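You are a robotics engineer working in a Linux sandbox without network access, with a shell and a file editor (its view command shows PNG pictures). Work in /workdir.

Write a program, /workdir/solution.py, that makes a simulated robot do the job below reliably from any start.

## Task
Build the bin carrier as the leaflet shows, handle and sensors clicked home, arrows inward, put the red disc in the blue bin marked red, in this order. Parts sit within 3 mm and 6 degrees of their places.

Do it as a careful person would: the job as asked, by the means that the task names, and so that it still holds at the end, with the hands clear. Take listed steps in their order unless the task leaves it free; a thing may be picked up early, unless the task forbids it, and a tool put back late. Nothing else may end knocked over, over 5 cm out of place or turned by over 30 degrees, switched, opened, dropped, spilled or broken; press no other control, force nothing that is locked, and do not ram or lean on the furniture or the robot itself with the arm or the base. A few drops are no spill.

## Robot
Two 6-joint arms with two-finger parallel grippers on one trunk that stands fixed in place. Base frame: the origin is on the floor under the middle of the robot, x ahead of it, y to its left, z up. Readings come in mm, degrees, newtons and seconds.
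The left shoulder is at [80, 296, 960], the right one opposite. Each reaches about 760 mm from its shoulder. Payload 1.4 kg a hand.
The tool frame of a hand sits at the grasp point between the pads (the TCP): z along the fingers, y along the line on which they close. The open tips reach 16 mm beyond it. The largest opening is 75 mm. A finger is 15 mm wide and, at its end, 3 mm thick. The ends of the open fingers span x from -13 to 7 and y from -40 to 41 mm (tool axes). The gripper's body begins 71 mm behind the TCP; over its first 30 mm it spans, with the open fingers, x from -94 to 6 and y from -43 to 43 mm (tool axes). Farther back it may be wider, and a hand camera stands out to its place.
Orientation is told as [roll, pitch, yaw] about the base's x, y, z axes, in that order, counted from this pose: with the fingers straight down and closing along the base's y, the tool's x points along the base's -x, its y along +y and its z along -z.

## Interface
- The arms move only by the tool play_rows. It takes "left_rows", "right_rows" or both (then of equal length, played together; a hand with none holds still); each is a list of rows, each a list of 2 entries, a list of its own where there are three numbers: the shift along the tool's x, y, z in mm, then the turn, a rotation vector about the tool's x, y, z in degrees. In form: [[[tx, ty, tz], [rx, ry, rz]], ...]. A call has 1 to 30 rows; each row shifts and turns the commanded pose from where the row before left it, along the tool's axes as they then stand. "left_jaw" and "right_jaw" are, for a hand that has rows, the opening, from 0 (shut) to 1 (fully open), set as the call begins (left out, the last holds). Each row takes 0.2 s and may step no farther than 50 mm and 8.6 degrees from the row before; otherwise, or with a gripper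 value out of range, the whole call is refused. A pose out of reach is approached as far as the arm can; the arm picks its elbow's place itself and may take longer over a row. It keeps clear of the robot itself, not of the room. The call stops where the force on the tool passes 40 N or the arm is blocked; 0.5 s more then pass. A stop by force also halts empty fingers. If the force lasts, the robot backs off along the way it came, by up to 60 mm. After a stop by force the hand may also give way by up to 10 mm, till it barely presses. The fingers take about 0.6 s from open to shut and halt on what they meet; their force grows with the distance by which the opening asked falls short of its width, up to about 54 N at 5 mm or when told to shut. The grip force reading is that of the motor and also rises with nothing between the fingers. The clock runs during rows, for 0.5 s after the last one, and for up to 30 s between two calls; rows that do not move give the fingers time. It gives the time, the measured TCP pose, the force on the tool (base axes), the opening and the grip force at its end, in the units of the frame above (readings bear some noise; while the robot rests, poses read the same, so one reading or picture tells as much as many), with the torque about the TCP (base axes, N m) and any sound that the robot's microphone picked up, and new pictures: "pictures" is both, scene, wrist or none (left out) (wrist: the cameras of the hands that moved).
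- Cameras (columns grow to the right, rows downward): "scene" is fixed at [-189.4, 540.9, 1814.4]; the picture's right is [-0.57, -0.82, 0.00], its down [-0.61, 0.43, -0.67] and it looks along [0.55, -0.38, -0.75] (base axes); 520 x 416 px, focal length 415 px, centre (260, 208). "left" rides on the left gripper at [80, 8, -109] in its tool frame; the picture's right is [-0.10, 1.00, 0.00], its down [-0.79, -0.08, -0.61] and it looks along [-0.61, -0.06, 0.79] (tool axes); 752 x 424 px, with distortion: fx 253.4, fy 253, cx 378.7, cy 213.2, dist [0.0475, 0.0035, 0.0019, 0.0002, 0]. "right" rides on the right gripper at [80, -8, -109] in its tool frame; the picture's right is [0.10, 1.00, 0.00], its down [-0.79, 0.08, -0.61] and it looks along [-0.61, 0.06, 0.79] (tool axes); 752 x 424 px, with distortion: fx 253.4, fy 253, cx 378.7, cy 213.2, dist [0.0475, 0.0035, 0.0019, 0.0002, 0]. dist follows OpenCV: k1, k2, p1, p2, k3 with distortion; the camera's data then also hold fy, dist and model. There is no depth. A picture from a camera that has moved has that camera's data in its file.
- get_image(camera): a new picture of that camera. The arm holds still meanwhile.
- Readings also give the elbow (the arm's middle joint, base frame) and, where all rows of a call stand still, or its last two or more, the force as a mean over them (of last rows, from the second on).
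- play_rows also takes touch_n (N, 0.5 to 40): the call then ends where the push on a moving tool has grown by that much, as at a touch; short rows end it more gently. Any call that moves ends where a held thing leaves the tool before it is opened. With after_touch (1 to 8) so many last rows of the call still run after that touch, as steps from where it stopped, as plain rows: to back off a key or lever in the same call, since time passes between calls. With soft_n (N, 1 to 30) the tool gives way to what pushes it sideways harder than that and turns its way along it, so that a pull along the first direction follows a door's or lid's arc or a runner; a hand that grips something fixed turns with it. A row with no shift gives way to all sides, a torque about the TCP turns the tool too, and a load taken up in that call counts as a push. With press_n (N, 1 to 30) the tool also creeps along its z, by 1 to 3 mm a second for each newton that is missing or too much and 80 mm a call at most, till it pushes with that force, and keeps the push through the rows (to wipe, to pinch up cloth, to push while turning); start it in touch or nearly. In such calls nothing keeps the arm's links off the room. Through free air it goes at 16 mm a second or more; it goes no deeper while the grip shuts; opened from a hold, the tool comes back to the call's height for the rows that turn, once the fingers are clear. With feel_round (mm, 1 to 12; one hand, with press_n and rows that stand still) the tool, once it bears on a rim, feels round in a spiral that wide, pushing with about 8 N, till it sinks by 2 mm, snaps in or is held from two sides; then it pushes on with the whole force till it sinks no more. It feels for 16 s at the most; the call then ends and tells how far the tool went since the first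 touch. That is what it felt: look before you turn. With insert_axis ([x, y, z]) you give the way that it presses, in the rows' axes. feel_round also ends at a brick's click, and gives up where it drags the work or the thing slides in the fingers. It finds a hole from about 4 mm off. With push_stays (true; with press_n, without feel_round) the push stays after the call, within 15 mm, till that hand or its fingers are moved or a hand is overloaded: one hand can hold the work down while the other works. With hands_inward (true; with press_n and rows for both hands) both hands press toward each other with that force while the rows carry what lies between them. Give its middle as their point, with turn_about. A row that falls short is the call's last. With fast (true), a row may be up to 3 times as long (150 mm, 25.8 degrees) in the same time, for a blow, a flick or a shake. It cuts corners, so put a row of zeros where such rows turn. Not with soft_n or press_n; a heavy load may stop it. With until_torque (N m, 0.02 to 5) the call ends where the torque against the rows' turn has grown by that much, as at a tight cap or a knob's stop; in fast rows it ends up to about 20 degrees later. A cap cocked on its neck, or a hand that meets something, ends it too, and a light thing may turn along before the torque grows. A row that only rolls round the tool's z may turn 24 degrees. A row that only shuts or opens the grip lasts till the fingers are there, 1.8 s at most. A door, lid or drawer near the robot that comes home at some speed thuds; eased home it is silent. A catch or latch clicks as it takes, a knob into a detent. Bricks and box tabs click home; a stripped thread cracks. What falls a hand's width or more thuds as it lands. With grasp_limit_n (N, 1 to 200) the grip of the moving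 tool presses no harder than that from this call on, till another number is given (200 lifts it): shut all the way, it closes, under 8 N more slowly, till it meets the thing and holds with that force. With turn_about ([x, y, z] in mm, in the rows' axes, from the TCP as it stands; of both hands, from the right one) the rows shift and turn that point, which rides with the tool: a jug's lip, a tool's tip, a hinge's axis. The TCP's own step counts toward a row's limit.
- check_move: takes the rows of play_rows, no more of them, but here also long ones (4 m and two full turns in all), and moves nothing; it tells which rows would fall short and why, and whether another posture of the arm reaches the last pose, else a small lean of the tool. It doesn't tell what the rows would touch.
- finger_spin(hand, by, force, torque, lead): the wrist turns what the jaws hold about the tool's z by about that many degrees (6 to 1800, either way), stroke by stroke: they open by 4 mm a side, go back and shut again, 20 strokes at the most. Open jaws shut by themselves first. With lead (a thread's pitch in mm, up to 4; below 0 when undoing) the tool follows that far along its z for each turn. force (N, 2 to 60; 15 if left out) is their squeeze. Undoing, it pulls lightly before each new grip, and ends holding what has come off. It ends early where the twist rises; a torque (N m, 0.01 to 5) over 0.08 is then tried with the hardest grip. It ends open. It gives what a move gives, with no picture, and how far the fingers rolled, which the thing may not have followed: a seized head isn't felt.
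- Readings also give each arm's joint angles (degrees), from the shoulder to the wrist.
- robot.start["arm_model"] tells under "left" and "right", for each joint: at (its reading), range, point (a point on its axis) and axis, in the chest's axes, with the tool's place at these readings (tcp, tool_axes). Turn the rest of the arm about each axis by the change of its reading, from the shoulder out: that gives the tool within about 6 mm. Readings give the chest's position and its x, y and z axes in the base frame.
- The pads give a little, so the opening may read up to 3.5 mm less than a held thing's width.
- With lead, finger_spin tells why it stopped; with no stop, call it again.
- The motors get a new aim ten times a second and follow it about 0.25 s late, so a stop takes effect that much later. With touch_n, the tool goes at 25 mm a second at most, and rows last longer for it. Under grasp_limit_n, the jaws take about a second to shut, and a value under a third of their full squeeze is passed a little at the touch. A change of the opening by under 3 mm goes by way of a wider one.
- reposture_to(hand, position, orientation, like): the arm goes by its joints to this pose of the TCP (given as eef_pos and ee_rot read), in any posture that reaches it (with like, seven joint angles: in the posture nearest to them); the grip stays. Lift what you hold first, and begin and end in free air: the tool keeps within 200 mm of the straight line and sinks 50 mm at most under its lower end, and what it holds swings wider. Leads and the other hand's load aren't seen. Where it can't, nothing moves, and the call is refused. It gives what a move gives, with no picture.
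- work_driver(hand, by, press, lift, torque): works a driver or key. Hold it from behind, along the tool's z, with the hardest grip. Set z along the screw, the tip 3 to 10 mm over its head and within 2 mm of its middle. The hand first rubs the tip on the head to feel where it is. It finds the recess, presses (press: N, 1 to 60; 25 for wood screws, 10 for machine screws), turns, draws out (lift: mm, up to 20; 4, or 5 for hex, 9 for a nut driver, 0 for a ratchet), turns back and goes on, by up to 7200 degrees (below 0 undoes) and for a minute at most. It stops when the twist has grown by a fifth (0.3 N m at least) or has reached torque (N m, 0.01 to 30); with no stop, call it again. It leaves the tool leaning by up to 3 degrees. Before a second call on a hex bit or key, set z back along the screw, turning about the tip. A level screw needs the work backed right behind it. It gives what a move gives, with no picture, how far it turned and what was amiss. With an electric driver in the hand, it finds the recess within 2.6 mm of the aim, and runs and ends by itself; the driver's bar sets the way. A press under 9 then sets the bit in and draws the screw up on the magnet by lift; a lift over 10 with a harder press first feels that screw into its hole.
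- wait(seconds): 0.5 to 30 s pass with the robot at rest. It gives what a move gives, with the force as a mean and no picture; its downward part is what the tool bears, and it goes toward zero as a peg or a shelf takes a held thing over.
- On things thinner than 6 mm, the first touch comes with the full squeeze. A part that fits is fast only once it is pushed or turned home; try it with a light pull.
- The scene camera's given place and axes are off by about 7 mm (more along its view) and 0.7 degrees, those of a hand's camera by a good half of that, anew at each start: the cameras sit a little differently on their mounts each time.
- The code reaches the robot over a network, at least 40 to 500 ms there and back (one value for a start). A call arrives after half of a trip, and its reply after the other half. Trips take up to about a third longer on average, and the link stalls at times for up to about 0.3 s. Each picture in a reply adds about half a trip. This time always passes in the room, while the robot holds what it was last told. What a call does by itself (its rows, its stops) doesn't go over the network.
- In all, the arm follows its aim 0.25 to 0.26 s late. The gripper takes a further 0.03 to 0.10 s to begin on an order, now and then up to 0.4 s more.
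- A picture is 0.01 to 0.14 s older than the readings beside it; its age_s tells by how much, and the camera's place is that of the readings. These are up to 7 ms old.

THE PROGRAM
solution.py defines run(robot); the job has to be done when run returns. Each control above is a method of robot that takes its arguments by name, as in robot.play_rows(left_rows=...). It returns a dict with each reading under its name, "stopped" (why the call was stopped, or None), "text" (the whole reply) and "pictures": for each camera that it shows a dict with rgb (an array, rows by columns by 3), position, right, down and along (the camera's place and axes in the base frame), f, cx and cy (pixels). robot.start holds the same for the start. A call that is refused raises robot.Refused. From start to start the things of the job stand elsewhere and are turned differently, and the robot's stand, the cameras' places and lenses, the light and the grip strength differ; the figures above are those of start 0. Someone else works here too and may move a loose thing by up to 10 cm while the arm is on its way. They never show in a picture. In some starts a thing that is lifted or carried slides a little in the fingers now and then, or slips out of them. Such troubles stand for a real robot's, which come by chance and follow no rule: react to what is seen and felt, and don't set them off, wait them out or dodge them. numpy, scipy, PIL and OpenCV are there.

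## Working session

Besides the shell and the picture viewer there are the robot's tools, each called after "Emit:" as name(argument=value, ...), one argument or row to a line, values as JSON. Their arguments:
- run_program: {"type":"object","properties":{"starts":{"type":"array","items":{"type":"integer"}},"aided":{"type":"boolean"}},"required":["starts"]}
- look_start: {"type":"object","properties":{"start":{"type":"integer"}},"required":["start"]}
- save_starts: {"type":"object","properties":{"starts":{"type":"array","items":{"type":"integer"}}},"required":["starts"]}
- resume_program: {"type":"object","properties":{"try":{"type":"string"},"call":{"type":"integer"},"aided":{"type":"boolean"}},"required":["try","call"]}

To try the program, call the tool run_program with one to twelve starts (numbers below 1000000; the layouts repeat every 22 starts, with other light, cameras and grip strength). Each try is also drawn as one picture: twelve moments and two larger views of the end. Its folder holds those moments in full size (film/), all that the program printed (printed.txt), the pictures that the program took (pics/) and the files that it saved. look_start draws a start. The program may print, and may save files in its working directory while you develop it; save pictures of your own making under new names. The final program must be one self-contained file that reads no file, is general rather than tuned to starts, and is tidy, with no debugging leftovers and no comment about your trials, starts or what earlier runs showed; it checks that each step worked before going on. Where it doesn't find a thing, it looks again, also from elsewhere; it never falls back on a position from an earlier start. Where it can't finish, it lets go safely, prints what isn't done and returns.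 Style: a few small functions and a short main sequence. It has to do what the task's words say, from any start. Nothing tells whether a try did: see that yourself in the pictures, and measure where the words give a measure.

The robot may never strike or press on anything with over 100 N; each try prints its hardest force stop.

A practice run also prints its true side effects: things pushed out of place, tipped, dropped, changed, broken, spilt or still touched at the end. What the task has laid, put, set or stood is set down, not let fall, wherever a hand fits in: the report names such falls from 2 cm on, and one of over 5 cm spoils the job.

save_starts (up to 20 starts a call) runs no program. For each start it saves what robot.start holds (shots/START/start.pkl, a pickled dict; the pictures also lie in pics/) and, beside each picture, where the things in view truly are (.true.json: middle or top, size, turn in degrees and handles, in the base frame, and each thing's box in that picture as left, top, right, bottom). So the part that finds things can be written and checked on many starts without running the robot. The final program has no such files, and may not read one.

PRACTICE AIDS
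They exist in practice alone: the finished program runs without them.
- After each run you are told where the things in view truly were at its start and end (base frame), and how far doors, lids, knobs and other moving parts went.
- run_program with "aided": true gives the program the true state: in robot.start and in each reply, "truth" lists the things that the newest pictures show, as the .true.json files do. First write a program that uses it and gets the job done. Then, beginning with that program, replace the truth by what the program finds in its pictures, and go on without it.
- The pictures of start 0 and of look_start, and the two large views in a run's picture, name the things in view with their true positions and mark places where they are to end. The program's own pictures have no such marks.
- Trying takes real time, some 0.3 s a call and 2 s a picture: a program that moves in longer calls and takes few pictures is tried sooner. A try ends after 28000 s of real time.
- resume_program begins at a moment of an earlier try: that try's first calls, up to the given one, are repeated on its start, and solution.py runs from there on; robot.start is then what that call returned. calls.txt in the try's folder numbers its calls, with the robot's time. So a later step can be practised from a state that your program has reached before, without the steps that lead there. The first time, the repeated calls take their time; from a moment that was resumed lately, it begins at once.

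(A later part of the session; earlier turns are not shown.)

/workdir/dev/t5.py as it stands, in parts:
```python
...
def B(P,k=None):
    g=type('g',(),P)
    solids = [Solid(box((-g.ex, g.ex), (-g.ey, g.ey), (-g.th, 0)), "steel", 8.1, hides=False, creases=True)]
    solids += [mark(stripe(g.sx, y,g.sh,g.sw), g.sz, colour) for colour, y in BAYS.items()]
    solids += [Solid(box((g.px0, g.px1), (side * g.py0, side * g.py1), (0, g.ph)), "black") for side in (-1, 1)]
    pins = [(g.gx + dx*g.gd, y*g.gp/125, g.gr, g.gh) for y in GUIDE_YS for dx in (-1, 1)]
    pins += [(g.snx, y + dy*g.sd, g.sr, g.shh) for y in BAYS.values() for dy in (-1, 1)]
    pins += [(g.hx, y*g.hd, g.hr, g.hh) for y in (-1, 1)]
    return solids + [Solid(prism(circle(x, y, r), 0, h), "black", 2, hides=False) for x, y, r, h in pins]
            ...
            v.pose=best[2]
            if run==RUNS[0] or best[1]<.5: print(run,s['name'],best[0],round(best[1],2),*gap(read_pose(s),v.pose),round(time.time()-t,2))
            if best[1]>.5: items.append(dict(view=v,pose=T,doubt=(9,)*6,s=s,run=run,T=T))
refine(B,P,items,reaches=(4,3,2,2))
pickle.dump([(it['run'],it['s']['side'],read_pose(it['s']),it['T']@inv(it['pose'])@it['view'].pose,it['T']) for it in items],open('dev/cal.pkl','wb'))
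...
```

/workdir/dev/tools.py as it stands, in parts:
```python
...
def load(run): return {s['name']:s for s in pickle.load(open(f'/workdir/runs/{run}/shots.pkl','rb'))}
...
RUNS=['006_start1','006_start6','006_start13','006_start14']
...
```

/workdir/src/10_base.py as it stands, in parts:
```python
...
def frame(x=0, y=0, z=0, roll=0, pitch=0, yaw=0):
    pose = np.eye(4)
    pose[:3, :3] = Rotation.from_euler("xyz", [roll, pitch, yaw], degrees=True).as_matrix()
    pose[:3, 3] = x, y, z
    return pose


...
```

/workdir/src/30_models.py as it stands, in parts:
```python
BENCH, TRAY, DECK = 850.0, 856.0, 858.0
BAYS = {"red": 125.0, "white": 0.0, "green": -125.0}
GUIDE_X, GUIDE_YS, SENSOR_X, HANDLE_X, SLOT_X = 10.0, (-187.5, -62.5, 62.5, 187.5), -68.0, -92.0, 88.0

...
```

View /workdir/pics/a.png

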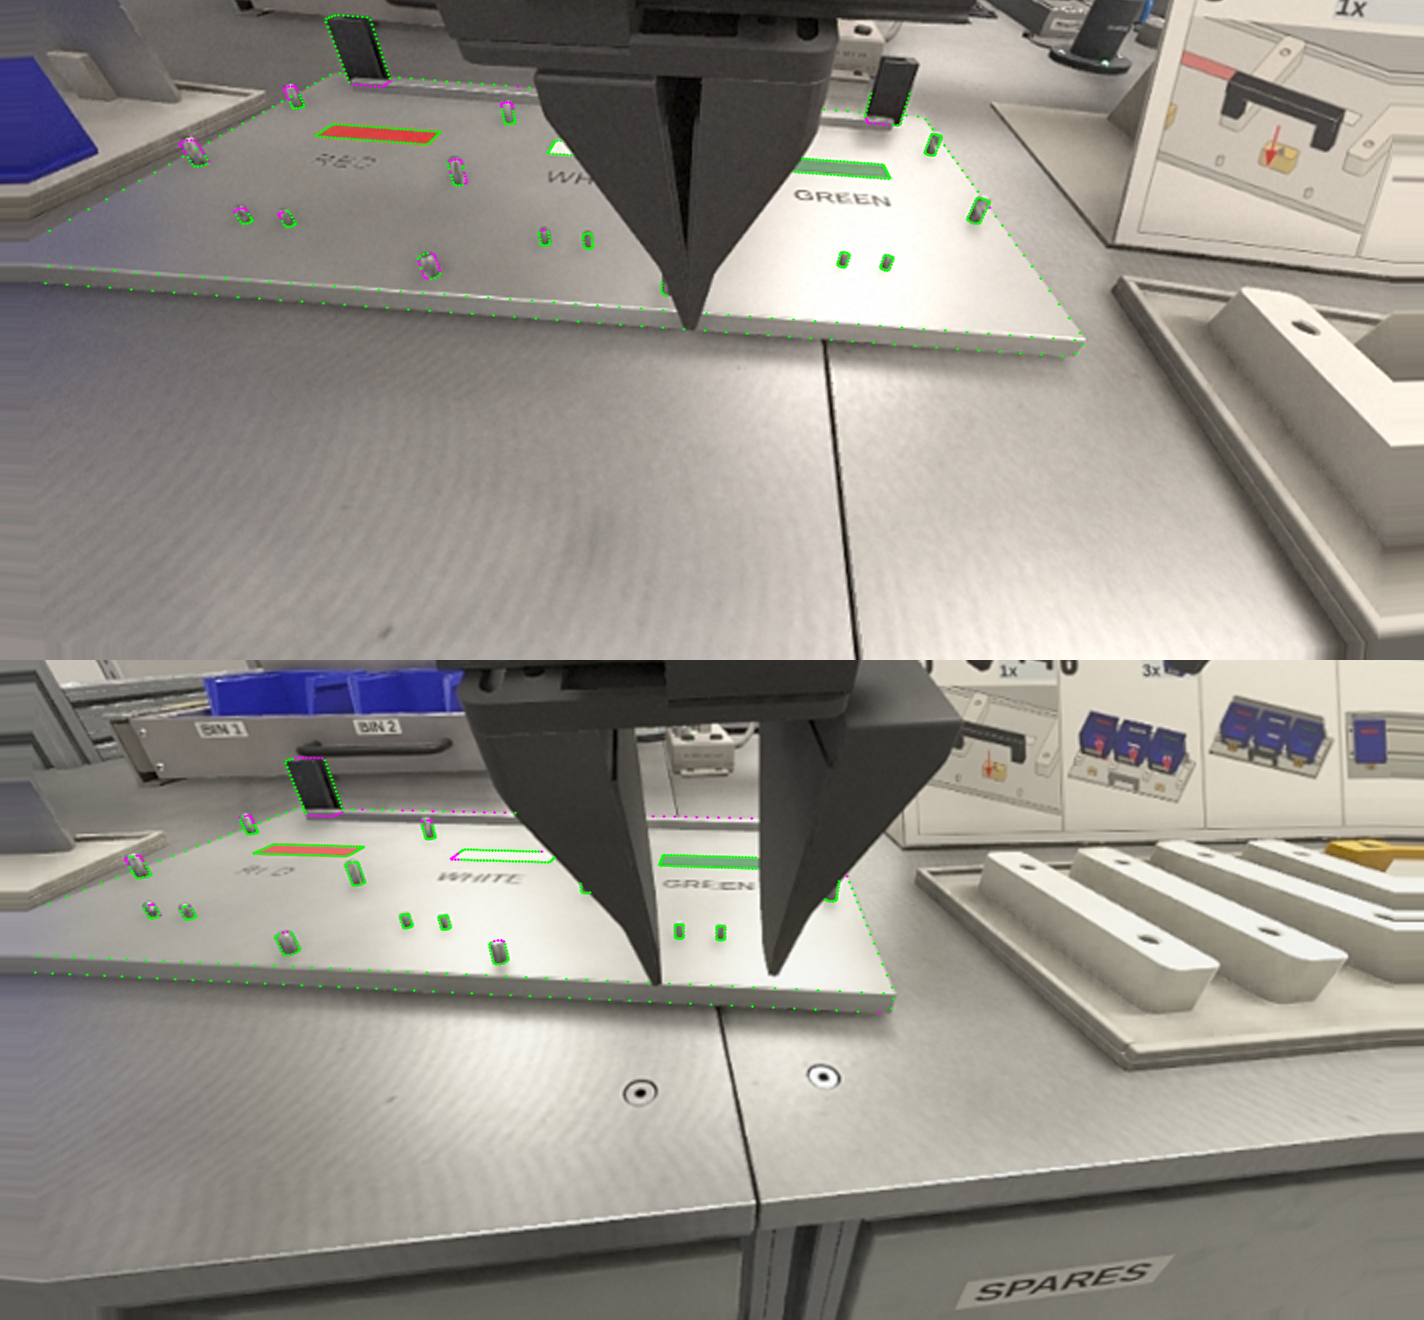

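```bash
cd /workdir; sed -i 's/850.0, 856.0, 858.0/850.0, 856.0, 860.0/; s/"red": 125.0/"red": 124.0/; s/-125.0}/-124.0}/; s/(-187.5, -62.5, 62.5, 187.5)/(-186.0, -62.0, 62.0, 186.0)/' src/30_models.py
python3 - <<'E'
s=open('dev/t5.py').read()
import re
s=re.sub(r"P=dict\(.*","P=dict(sx=18.6,sh=8,sw=30,gx=10.6,gd=35,gr=3,gh=10.9,gp=124,snx=-66.3,sd=9,sr=1.9,shh=5.3,hx=-90.3,hd=45,hr=2.9,hh=8.1,px0=83,px1=95,tx0=82,tx1=96,py0=157.5,py1=178,ph=40,th=9.1,ex=100.8,ey=198.8,bx=101,by=199,sz=0)",s)
s=s.replace("box((-g.ex, g.ex), (-g.ey, g.ey), (-g.th, 0))","box((-g.ex, g.ex), (-g.ey, g.ey), [0])+box((-g.bx, g.bx), (-g.by, g.by), [-g.th])")
s=s.replace("box((g.px0, g.px1), (side * g.py0, side * g.py1), (0, g.ph))","box((g.px0, g.px1), (side * g.py0, side * g.py1), [3])+box((g.tx0, g.tx1), (side * g.py0, side * g.py1), [g.ph])")
s=s.replace('g.gp/125','g.gp/124').replace("run==RUNS[0] or ","").replace("reaches=(4,3,2,2)","reaches=(4,3,3,2,2,2,2)")
open('dev/t5.py','w').write(s)
E
python3 dev/t5.py
cat > src/50_kin.py <<'E'
# ---------------------------------------------------------------- kinematics

UPPER, FORE, BEND, WRIST, PALM, CRANK = 264.0, 252.2, 13.76, 74.0, 166.0, 44.3
LIMITS = np.array([[-148, 173], [-88, 118], [BEND + 4, 175], [-88, 88], [2, 178], [-118, 118]])
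SPRINGS = np.radians([80, 80, 80, 10, 10, 10]) * 1000


def forward(sign, joints):
    """The tool's pose for six joint angles; sign is 1 for the right arm and -1 for the left."""
    swing, shoulder, elbow, wrist, wave, roll = joints
    return (frame(60, -300 * sign, 960, yaw=sign * swing) @ frame(20, pitch=shoulder)
            @ frame(z=UPPER, pitch=elbow - BEND) @ frame(z=FORE, pitch=wrist + BEND)
            @ frame(z=WRIST, roll=sign * (wave - 90)) @ frame(z=PALM, yaw=sign * roll) @ frame(CRANK))


def joints_for(sign, pose):
    """The joint angles of a pose; out of reach, the elbow's angle falls below its limit."""
    across, fingers = pose[:3, 0], pose[:3, 2]
    x, y, z = pose[:3, 3] - PALM * fingers - CRANK * across - (60, -300 * sign, 960)
    swing = np.arctan2(y, x)
    out, aside = np.array([np.cos(swing), np.sin(swing), 0]), np.array([-np.sin(swing), np.cos(swing), 0])
    pitch = np.arctan2(fingers @ out, fingers[2]) % (2 * np.pi)
    far, high = np.hypot(x, y) - 20 - WRIST * np.sin(pitch), z - WRIST * np.cos(pitch)
    cosine = (far ** 2 + high ** 2 - UPPER ** 2 - FORE ** 2) / (2 * UPPER * FORE)
    elbow = np.arccos(np.clip(cosine, -1, 1))
    shoulder = np.arctan2(far, high) - np.arctan2(FORE * np.sin(elbow), UPPER + FORE * np.cos(elbow))
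    elbow += np.radians(BEND) - max(cosine - 1, 0)
    level = out * np.cos(pitch) - (0, 0, np.sin(pitch))
    roll = np.arctan2(np.cross(level, across) @ fingers, level @ across)
    wave = np.pi / 2 - sign * np.arcsin(np.clip(fingers @ aside, -1, 1))
    return np.degrees([sign * swing, shoulder, elbow, pitch - shoulder - elbow, wave, sign * roll])


def joint_effects(sign, joints):
    """How the tool shifts and turns for one degree of each joint (a 6 x 6 matrix)."""
    here = forward(sign, joints)
    return np.array([np.concatenate(gap(here, forward(sign, joints + step))) for step in 0.01 * np.eye(6)]).T * 100


E
cat > dev/t6.py <<'E'
exec(open('dev/tools.py').read())
C=pickle.load(open('dev/cal.pkl','rb'))
def grav(q):
    a=np.radians(q[1]);b=np.radians(q[1]+q[2]-BEND);c=np.radians(q[1]+q[2]+q[3])
    t5=0.12*np.sin(c);t3=t5+0.35*np.sin(b);return np.array([0,t3+.75*np.sin(a),t3,t5,0,0])
for run in RUNS:
  for side in ('right','left'):
    sg=1 if side=='right' else -1
    A=[];b=[]
    for r,s,Tr,Tt,T in C:
        if r==run and s==side:
            q=joints_for(sg,Tr); assert abs(forward(sg,q)-Tr).max()<1e-3
            J=joint_effects(sg,q); p=Tr[:3,3]-T[:3,3]
            Bs=np.eye(6);Bs[:3,3:]=np.radians(np.cross(np.eye(3),p).T)
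            Tl=np.zeros((6,6));Tl[:3,:3]=Tl[3:,3:]=Tr[:3,:3]
            A.append(np.c_[J,J@grav(q),Bs,Tl]);b.append(np.concatenate(gap(Tr,Tt)))
    A=np.vstack(A);b=np.concatenate(b);w=np.tile([1,1,1,4,4,4],len(b)//6)
    sig=np.r_[[3]*6,1,2,2,1,.2,.2,.4,1,1,1,.3,.3,.3]
    x=np.linalg.solve((A.T*w**2)@A+np.diag(sig**-2),(A.T*w**2)@b)
    print(run,side,'mean',b.reshape(-1,6).mean(0),'sd',b.reshape(-1,6).std(0));print('   dq',x[:6],'g',x[6].round(2),'base',x[7:13],'tool',x[13:],'res',(A@x-b).reshape(-1,6).std(0).round(2).tolist())
E
python3 dev/t6.py
```

```text
006_start1 rp2 207 0.34 [  8.3 -70.9   5.6] [1.  5.1 6.7] 0.2
006_start1 rp6 159 0.47 [ 17.7 -16.1 -17.1] [-3.5 -1.   0.4] 0.17
006_start1 lp6 119 0.33 [ 16.7 -31.5 -16.5] [ 3.  -0.7  4.2] 0.26
006_start6 rp2 149 0.3 [-60.9 -48.2  45.3] [-6.5  1.8 -4. ] 0.19
006_start14 rp2 201 0.34 [ 31.7  41.3 -26.2] [  0.3 -12.1  -0.9] 0.21
support 0.86 resid 0.19 {'sx': 18.59, 'sh': 7.9, 'sw': 29.95, 'gx': 10.59, 'gd': 35.02, 'gr': 2.95, 'gh': 10.5, 'gp': 124.0, 'snx': -66.4, 'sd': 9.01, 'sr': 1.88, 'shh': 5.0, 'hx': -90.38, 'hd': 45.0, 'hr': 2.91, 'hh': 7.83, 'px0': 83.13, 'px1': 93.79, 'tx0': 83.04, 'tx1': 94.2, 'py0': 157.28, 'py1': 177.82, 'ph': 39.07, 'th': 9.09, 'ex': 100.93, 'ey': 198.74, 'bx': 100.87, 'by': 198.63, 'sz': 0.07}
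006_start1 right mean [ 3.4 -7.3 -3.9 -2.4  1.4  0.7] sd [1.2 2.2 1.1 0.5 0.5 0.1]
   dq [-0.3  0.9 -0.7  2.4  0.9 -0.5] g 0.11 base [ 6.6  2.   0.2 -0.2 -0.   0.7] tool [-0.3  0.6 -0.2  0.  -0.4 -0. ] res [0.67, 0.99, 0.29, 0.11, 0.1, 0.1]
006_start1 left mean [ 1.3  3.3 -3.8  0.7  1.3  1.3] sd [1.6 1.2 0.9 0.4 0.1 0.1]
   dq [-0.8  0.3  0.   1.  -0.5  0.6] g 0.18 base [ 2.9 -2.   0.1  0.2 -0.1  0. ] tool [-0.3 -0.5 -0.  -0.1 -0.1  0. ] res [0.48, 0.82, 0.4, 0.1, 0.11, 0.13]
006_start6 right mean [ 3.1 -3.9 -3.  -4.4 -0.7 -0.9] sd [1.7 1.4 0.8 0.2 0.8 0.3]
   dq [ 0.8  0.6 -0.6  1.9  3.9  1.2] g 0.14 base [ 5.   2.9  0.1 -0.2 -0.1  0.2] tool [-0.3  0.3  0.1  0.1 -0.2 -0. ] res [0.6, 0.79, 0.36, 0.12, 0.22, 0.12]
006_start6 left mean [ 0.9  5.8 -5.   0.6  1.8  0.3] sd [1.3 1.7 1.7 0.5 0.3 0.2]
   dq [-0.9 -0.   0.1  1.4 -0.9  0.1] g 0.58 base [ 4.  -1.4 -0.1  0.3 -0.3 -0.5] tool [-0.  -0.4  0.1  0.2 -0.2  0. ] res [0.56, 0.77, 0.62, 0.12, 0.18, 0.13]
006_start13 right mean [ 1.6 -4.2 -3.2 -0.   1.6  1.4] sd [1.  1.6 1.3 0.6 0.2 0.1]
   dq [-0.9  0.1  0.   1.  -1.5 -1.7] g 0.33 base [ 4.1  1.6  0.1 -0.2 -0.2  0.4] tool [ 0.4  0.4 -0.1 -0.1 -0.2 -0. ] res [0.45, 0.8, 0.47, 0.14, 0.18, 0.11]
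006_start13 left mean [ 0.9  3.5 -2.8  1.   0.5  1.4] sd [1.1 1.3 1.  0.3 0.4 0.1]
   dq [-0.3  0.   0.   0.9  0.6  1.5] g 0.31 base [ 2.9 -1.2  0.   0.2 -0.2 -0.3] tool [ 0.2 -0.3  0.   0.3 -0.1  0. ] res [0.53, 0.73, 0.42, 0.12, 0.21, 0.13]
006_start14 right mean [-4.4  7.3  0.8  2.3 -2.2 -1.3] sd [1.3 1.9 1.  0.4 0.5 0.1]
   dq [ 0.5 -1.6  0.6 -3.  -0.6  1.4] g 0.94 base [-7.  -3.  -0.5  0.1 -0.3 -0.5] tool [ 0.7 -0.1  0.1  0.1 -0.1  0. ] res [0.55, 0.81, 0.41, 0.06, 0.22, 0.09]
006_start14 left mean [-0.4 -6.5  1.  -0.8 -3.3 -1.4] sd [1.4 1.7 1.2 0.4 0.2 0.1]
   dq [ 0.9 -1.4  0.7 -3.1  1.  -1. ] g 0.76 base [-4.8  2.2 -0.2  0.  -0.2  0.4] tool [ 0.2 -0.2 -0.1  0.1 -0.2  0. ] res [0.48, 0.78, 0.31, 0.1, 0.1, 0.12]
```

```bash
cd /workdir; sed -i 's/sig=np.r_.*/sig=np.r_[[3]*6,1,.7,.7,.3,.05,.05,.3,15,15,15,.3,.3,.3]/' dev/t6.py; python3 dev/t6.py | grep dq
cat > dev/t7.py <<'E'
exec(open('dev/tools.py').read())
C=pickle.load(open('dev/cal.pkl','rb'))
for run,side in (('006_start6','right'),('006_start14','left')):
    sg=1 if side=='right' else -1
    for r,s,Tr,Tt,T in C:
        if r==run and s==side:
            q=joints_for(sg,Tr); print(q.round(),joints_for(sg,Tt)-q,*gap(Tr,Tt))
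E
python3 dev/t7.py
```

```text
   dq [-0.5  2.4 -1.7  2.5  1.  -0.8] g -0.37 base [ 1.7  0.6  0.  -0.   0.   0.6] tool [-1.7  1.3 -3.4  0.  -0.4 -0. ] res [0.95, 1.72, 0.49, 0.12, 0.1, 0.11]
   dq [-0.8  1.  -0.5  1.  -0.3  0.4] g 0.02 base [ 0.8 -0.6  0.   0.  -0.   0.1] tool [-1.  -1.  -1.4 -0.1 -0.1 -0. ] res [0.67, 1.03, 0.64, 0.12, 0.12, 0.14]
   dq [ 0.8  1.7 -1.7  2.2  4.1  1.1] g -0.16 base [ 1.4  0.8  0.  -0.  -0.   0.2] tool [-1.4  0.7 -0.7  0.2 -0.1  0. ] res [0.98, 1.26, 0.72, 0.14, 0.23, 0.12]
   dq [-0.9  0.6 -0.6  1.4 -0.6 -0. ] g 0.48 base [ 1.1 -0.5  0.   0.  -0.  -0.4] tool [-0.7 -0.7 -0.4  0.2 -0.2  0. ] res [0.74, 1.09, 1.08, 0.16, 0.2, 0.13]
   dq [-1.   0.8 -0.6  1.  -1.3 -1.8] g 0.18 base [ 1.2  0.6  0.  -0.  -0.   0.3] tool [-0.2  0.8 -1.3 -0.1 -0.2 -0. ] res [0.69, 1.13, 0.8, 0.18, 0.18, 0.12]
   dq [-0.2  0.5 -0.4  0.9  0.9  1.4] g 0.22 base [ 0.8 -0.5  0.   0.  -0.  -0.2] tool [-0.2 -0.6 -0.7  0.3 -0.2 -0. ] res [0.67, 0.92, 0.76, 0.15, 0.21, 0.14]
   dq [ 0.7 -3.6  2.  -3.4 -0.5  1.6] g 1.62 base [-1.9 -0.9 -0.1  0.  -0.  -0.5] tool [ 2.5 -0.5  3.2  0.1 -0.2  0. ] res [1.15, 1.55, 0.55, 0.08, 0.21, 0.1]
   dq [ 1.1 -2.8  1.5 -3.2  1.2 -0.9] g 1.34 base [-1.4  0.8 -0.1 -0.  -0.   0.4] tool [ 1.3 -0.   2.6  0.1 -0.2  0. ] res [0.78, 1.17, 0.51, 0.11, 0.13, 0.13]
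[25. 31. 68. 73. 93. 25.] [ 1.2  2.2 -2.8  2.5  4.4  1.4] [ 2.1 -3.  -2.5] [-4.5 -0.2 -0.7]
[29. 35. 62. 75. 91.  4.] [ 1.   2.2 -2.9  2.5  4.5  1.4] [ 2.3 -3.8 -2.2] [-4.6 -0.5 -0.9]
[34. 28. 85. 54. 98. 33.] [ 0.8  2.1 -2.6  2.6  4.2  1.1] [ 3.6 -4.7 -2.8] [-4.3 -0.6 -1.1]
[ 47.  44.  59.  62. 104.  45.] [ 0.7  2.7 -3.7  3.2  4.3  0.9] [ 4.2 -4.5 -4.3] [-4.2 -1.6 -1.1]
[ 56.  47.  54.  67. 106.  55.] [ 0.5  3.1 -4.5  3.8  4.2  0.7] [ 5.8 -4.9 -4.6] [-4.1 -2.1 -0.9]
[41. 35. 75. 66. 94. 41.] [ 0.8  2.5 -3.2  2.9  4.5  1. ] [ 4.9 -4.9 -3.8] [-4.7 -1.4 -0.4]
[ 45.  31.  76.  66.  83. -44.] [ 0.6  1.9 -2.   2.   4.4  0.9] [ 5.1 -6.6 -2.4] [-4.4 -1.6 -0.8]
[ 35.  36.  60.  74.  85. -25.] [ 1.1  2.1 -2.8  2.4  4.2  1.1] [ 1.8 -3.1 -2.1] [-4.3 -0.9 -0.6]
[21. 44. 53. 71. 88. -9.] [ 1.3  2.5 -3.8  3.   4.2  1.3] [ 0.2 -0.9 -2.4] [-4.2  0.2 -0.9]
[ 23.  32.  73.  58.  85. -54.] [ 0.9  2.8 -3.8  3.4  4.   1.3] [ 1.3 -3.4 -3. ] [-4.2  0.9 -1.4]
[29. 47. 49. 76. 92. 19.] [ 0.9  3.4 -5.4  4.1  4.3  1.3] [ 2.7 -3.4 -2.8] [-4.6 -0.4 -0.9]
[27. 35. 63. 75. 94. 27.] [ 1.  -2.9  4.3 -4.7  1.3 -0.6] [ 1.4 -4.   0.6] [-0.3 -3.5 -1.4]
[31. 38. 57. 76. 91.  6.] [ 1.2 -3.   4.8 -5.   1.4 -0.5] [ 0.5 -5.9  0.2] [-0.5 -3.5 -1.5]
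[27. 21. 92. 54. 96. 26.] [ 1.2 -2.4  3.1 -4.   1.  -0.7] [ 0.1 -5.3  1.8] [-0.4 -3.3 -1.6]
[36. 31. 81. 55. 98. 35.] [ 1.2 -2.3  3.4 -4.2  1.3 -0.4] [-0.5 -5.8  1.9] [-0.7 -3.2 -1.3]
[ 47.  44.  59.  62. 104.  45.] [ 1.3 -2.3  3.9 -4.5  1.4 -0.5] [-1.8 -7.8  2. ] [-1.  -3.  -1.4]
[ 58.  47.  54.  67. 107.  56.] [ 1.5 -1.9  3.6 -4.5  1.5 -0.2] [-3.9 -9.4  1. ] [-1.6 -2.7 -1.4]
[43. 35. 76. 66. 94. 43.] [ 1.5 -2.1  3.3 -4.4  1.5 -0.2] [-1.1 -7.4 -0.8] [-1.2 -3.3 -1.5]
[ 47.  30.  77.  65.  83. -42.] [ 1.4 -1.9  2.9 -4.1  1.3 -0.2] [-0.6 -8.1  0.5] [-1.5 -3.  -1.4]
[ 39.  39.  56.  76.  86. -21.] [ 1.5 -3.   4.9 -5.3  1.2 -0.4] [-1.  -8.7  0.3] [-1.2 -3.4 -1.6]
[26. 45. 50. 73. 89. -5.] [ 1.  -3.8  6.5 -6.   1.  -0.8] [ 0.4 -5.6  1.1] [-0.4 -3.5 -1.5]
[ 27.  32.  72.  57.  86. -50.] [ 0.9 -2.7  4.1 -4.5  1.2 -0.6] [ 0.5 -4.5  3.9] [-0.3 -3.4 -1.1]
[33. 50. 45. 78. 93. 23.] [ 1.1 -3.8  6.8 -6.3  1.3 -0.5] [ 0.7 -5.7 -0.3] [-0.7 -3.5 -1.4]
```

```bash
cd /workdir && ls . src dev runs | head -80 && wc -l src/* && cat src/10_base.py src/20_shape.py src/30_models.py
```

```text
.:
dev
pics
runs
shots
show.py
solution.py
src
start0

dev:
ba0.py
cal.pkl
crop.py
e1.py
e2.py
e3.py
e4.py
e5.py
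kin.py
lib0.py
mont.py
t0.py
t1.py
t2.py
t3.py
t4.py
t5.py
t6.py
t7.py
tools.py

runs:
002_start0
003_start0
004_start0
005_start0
006_start1
006_start13
006_start14
006_start6

src:
10_base.py
20_shape.py
30_models.py
40_vision.py
45_search.py
50_kin.py
   68 src/10_base.py
   55 src/20_shape.py
   26 src/30_models.py
  144 src/40_vision.py
   42 src/45_search.py
   39 src/50_kin.py
  374 total
"""Builds the bin carrier of the leaflet and lays the red disc in the red bin.

Every part is found by fitting its edges in the hand cameras' pictures, and is
steered onto its place by comparing it with the plate in the same picture.
Units: mm, degrees, newtons. Poses are 4 x 4 matrices in the base frame.
"""
import itertools

import cv2
import numpy as np
from scipy.spatial import ConvexHull
from scipy.spatial.transform import Rotation

inv, norm = np.linalg.inv, np.linalg.norm


class Trouble(Exception):
    """A step did not work."""


# ---------------------------------------------------------------- poses

def frame(x=0, y=0, z=0, roll=0, pitch=0, yaw=0):
    pose = np.eye(4)
    pose[:3, :3] = Rotation.from_euler("xyz", [roll, pitch, yaw], degrees=True).as_matrix()
    pose[:3, 3] = x, y, z
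    return pose


def tool(x, y, z, lean=0, yaw=0, roll=0):
    """A hand's pose: fingers down, leaning away from the camera by `lean`."""
    return frame(x, y, z, roll, -lean, yaw) @ np.diag([-1.0, 1, -1, 1])


def nudged(pose, shift=(0, 0, 0), turn=(0, 0, 0)):
    """The pose shifted, and turned about its own origin, in base axes."""
    out = pose.copy()
    out[:3, :3] = Rotation.from_rotvec(turn, degrees=True).as_matrix() @ pose[:3, :3]
    out[:3, 3] += shift
    return out


def raised(pose, height):
    return nudged(pose, (0, 0, height))


def gap(start, end):
    """The shift and the turn that nudge one pose into another."""
    turn = Rotation.from_matrix(end[:3, :3] @ start[:3, :3].T).as_rotvec(degrees=True)
    return end[:3, 3] - start[:3, 3], turn


def apply(pose, points):
    return np.asarray(points, float) @ pose[:3, :3].T + pose[:3, 3]


def yaw_of(pose):
    return np.degrees(np.arctan2(pose[1, 0], pose[0, 0]))


def tilt_of(pose):
    return np.degrees(np.arccos(np.clip(pose[2, 2], -1, 1)))


def unit(vectors):
    return vectors / (norm(vectors, axis=-1, keepdims=True) + 1e-9)


# ---------------------------------------------------------------- shapes

GREY = np.ones(3) / 3
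COLOURS = {"red": (1, -.5, -.5), "green": (-1, 1, 0), "blue": (-.5, -.5, 1), "yellow": (.5, .5, -1),
           "white": GREY, "black": -GREY, "steel": (0, 0, 0)}


class Solid:
    """A convex piece of one colour, with sample points along its edges."""

    def __init__(self, corners, colour, step=3.0, hides=True, creases=False, on="steel"):
        self.corners = corners = np.array(corners, float)
        hull = ConvexHull(corners)
        self.planes = np.unique(hull.equations.round(5), axis=0) if hides else np.zeros((0, 4))
        self.contrast = np.subtract(COLOURS[colour], COLOURS[on])
        rows = []
        for face, neighbours in enumerate(hull.neighbors if step else []):
            for k, other in enumerate(neighbours):
                one, two = hull.equations[[face, other], :3]
                a, b = corners[np.delete(hull.simplices[face], k)]
                if face < other and one @ two < 0.9999 and norm(b - a) > 0.5:
                    count = int(np.ceil(norm(b - a) / step))
                    rows += [np.r_[a + (b - a) * (i + .5) / count, unit(b - a), one, two, self.contrast,
                                   creases and one @ two < 0.3] for i in range(count)]
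        self.samples = np.array(rows).reshape(-1, 16)


def prism(outline, low, high):
    return [(x, y, z) for x, y in outline for z in (low, high)]


def box(xs, ys, zs):
    return list(itertools.product(xs, ys, zs))


def circle(x, y, radius, count=12):
    angles = np.arange(count) * 2 * np.pi / count
    return np.c_[x + radius * np.cos(angles), y + radius * np.sin(angles)]


def rounded(half_x, half_y, radius, y=0):
    """The outline of a rectangle with round corners."""
    return [(sx * (half_x - radius + radius * np.cos(a)), y + sy * (half_y - radius + radius * np.sin(a)))
            for sx in (-1, 1) for sy in (-1, 1) for a in np.radians([0, 45, 90])]


def mark(outline, z, colour, on="steel", step=2.0):
    """A flat mark on a level face."""
    return Solid(prism(outline, z, z + 0.05), colour, step, hides=False, on=on)


def stripe(x, y, half_x=8, half_y=30):
    return list(itertools.product((x - half_x, x + half_x), (y - half_y, y + half_y)))


BENCH, TRAY, DECK = 850.0, 856.0, 860.0
BAYS = {"red": 124.0, "white": 0.0, "green": -124.0}
GUIDE_X, GUIDE_YS, SENSOR_X, HANDLE_X, SLOT_X = 10.0, (-186.0, -62.0, 62.0, 186.0), -68.0, -92.0, 88.0


def plate_shape():
    solids = [Solid(box((-102, 102), (-200, 200), (-8, 0)), "steel", 8, hides=False, creases=True)]
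    solids += [mark(stripe(18, y), 0, colour) for colour, y in BAYS.items()]
    solids += [Solid(box((80, 96), (side * 160, side * 178), (0, 44)), "black") for side in (-1, 1)]
    pins = [(GUIDE_X + dx, y, 3, 12) for y in GUIDE_YS for dx in (-35, 35)]
    pins += [(SENSOR_X, y + dy, 2, 7) for y in BAYS.values() for dy in (-9, 9)]
    pins += [(HANDLE_X, y, 3, 9) for y in (-45, 45)]
    return solids + [Solid(prism(circle(x, y, r), 0, h), "black", 2, hides=False) for x, y, r, h in pins]


def hand_shape(width):
    sections = [(16, -8, -0.4, -0.2, 2.3), (0, -25, 1, 0.4, 4.5), (-20, -48, 2, 2.2, 10.2),
                (-42, -85, 4, 7.5, 20.1), (-72, -94, 4, 8, 26)]
    rings = [[(6, near, z), (6, back, z), (x, far, z), (x, back, z)] for z, x, near, far, back in sections]
    solids = [Solid(box((-94, 7), (-44, 44), (-130, -63)), "black", 0)]
    for side, k in itertools.product((-1, 1), range(4)):
        corners = [(x, side * (y + 0.512 * width), z) for x, y, z in rings[k] + rings[k + 1]]
        solids.append(Solid(corners, "black", 2 if k < 3 else 0))
    return solids
```

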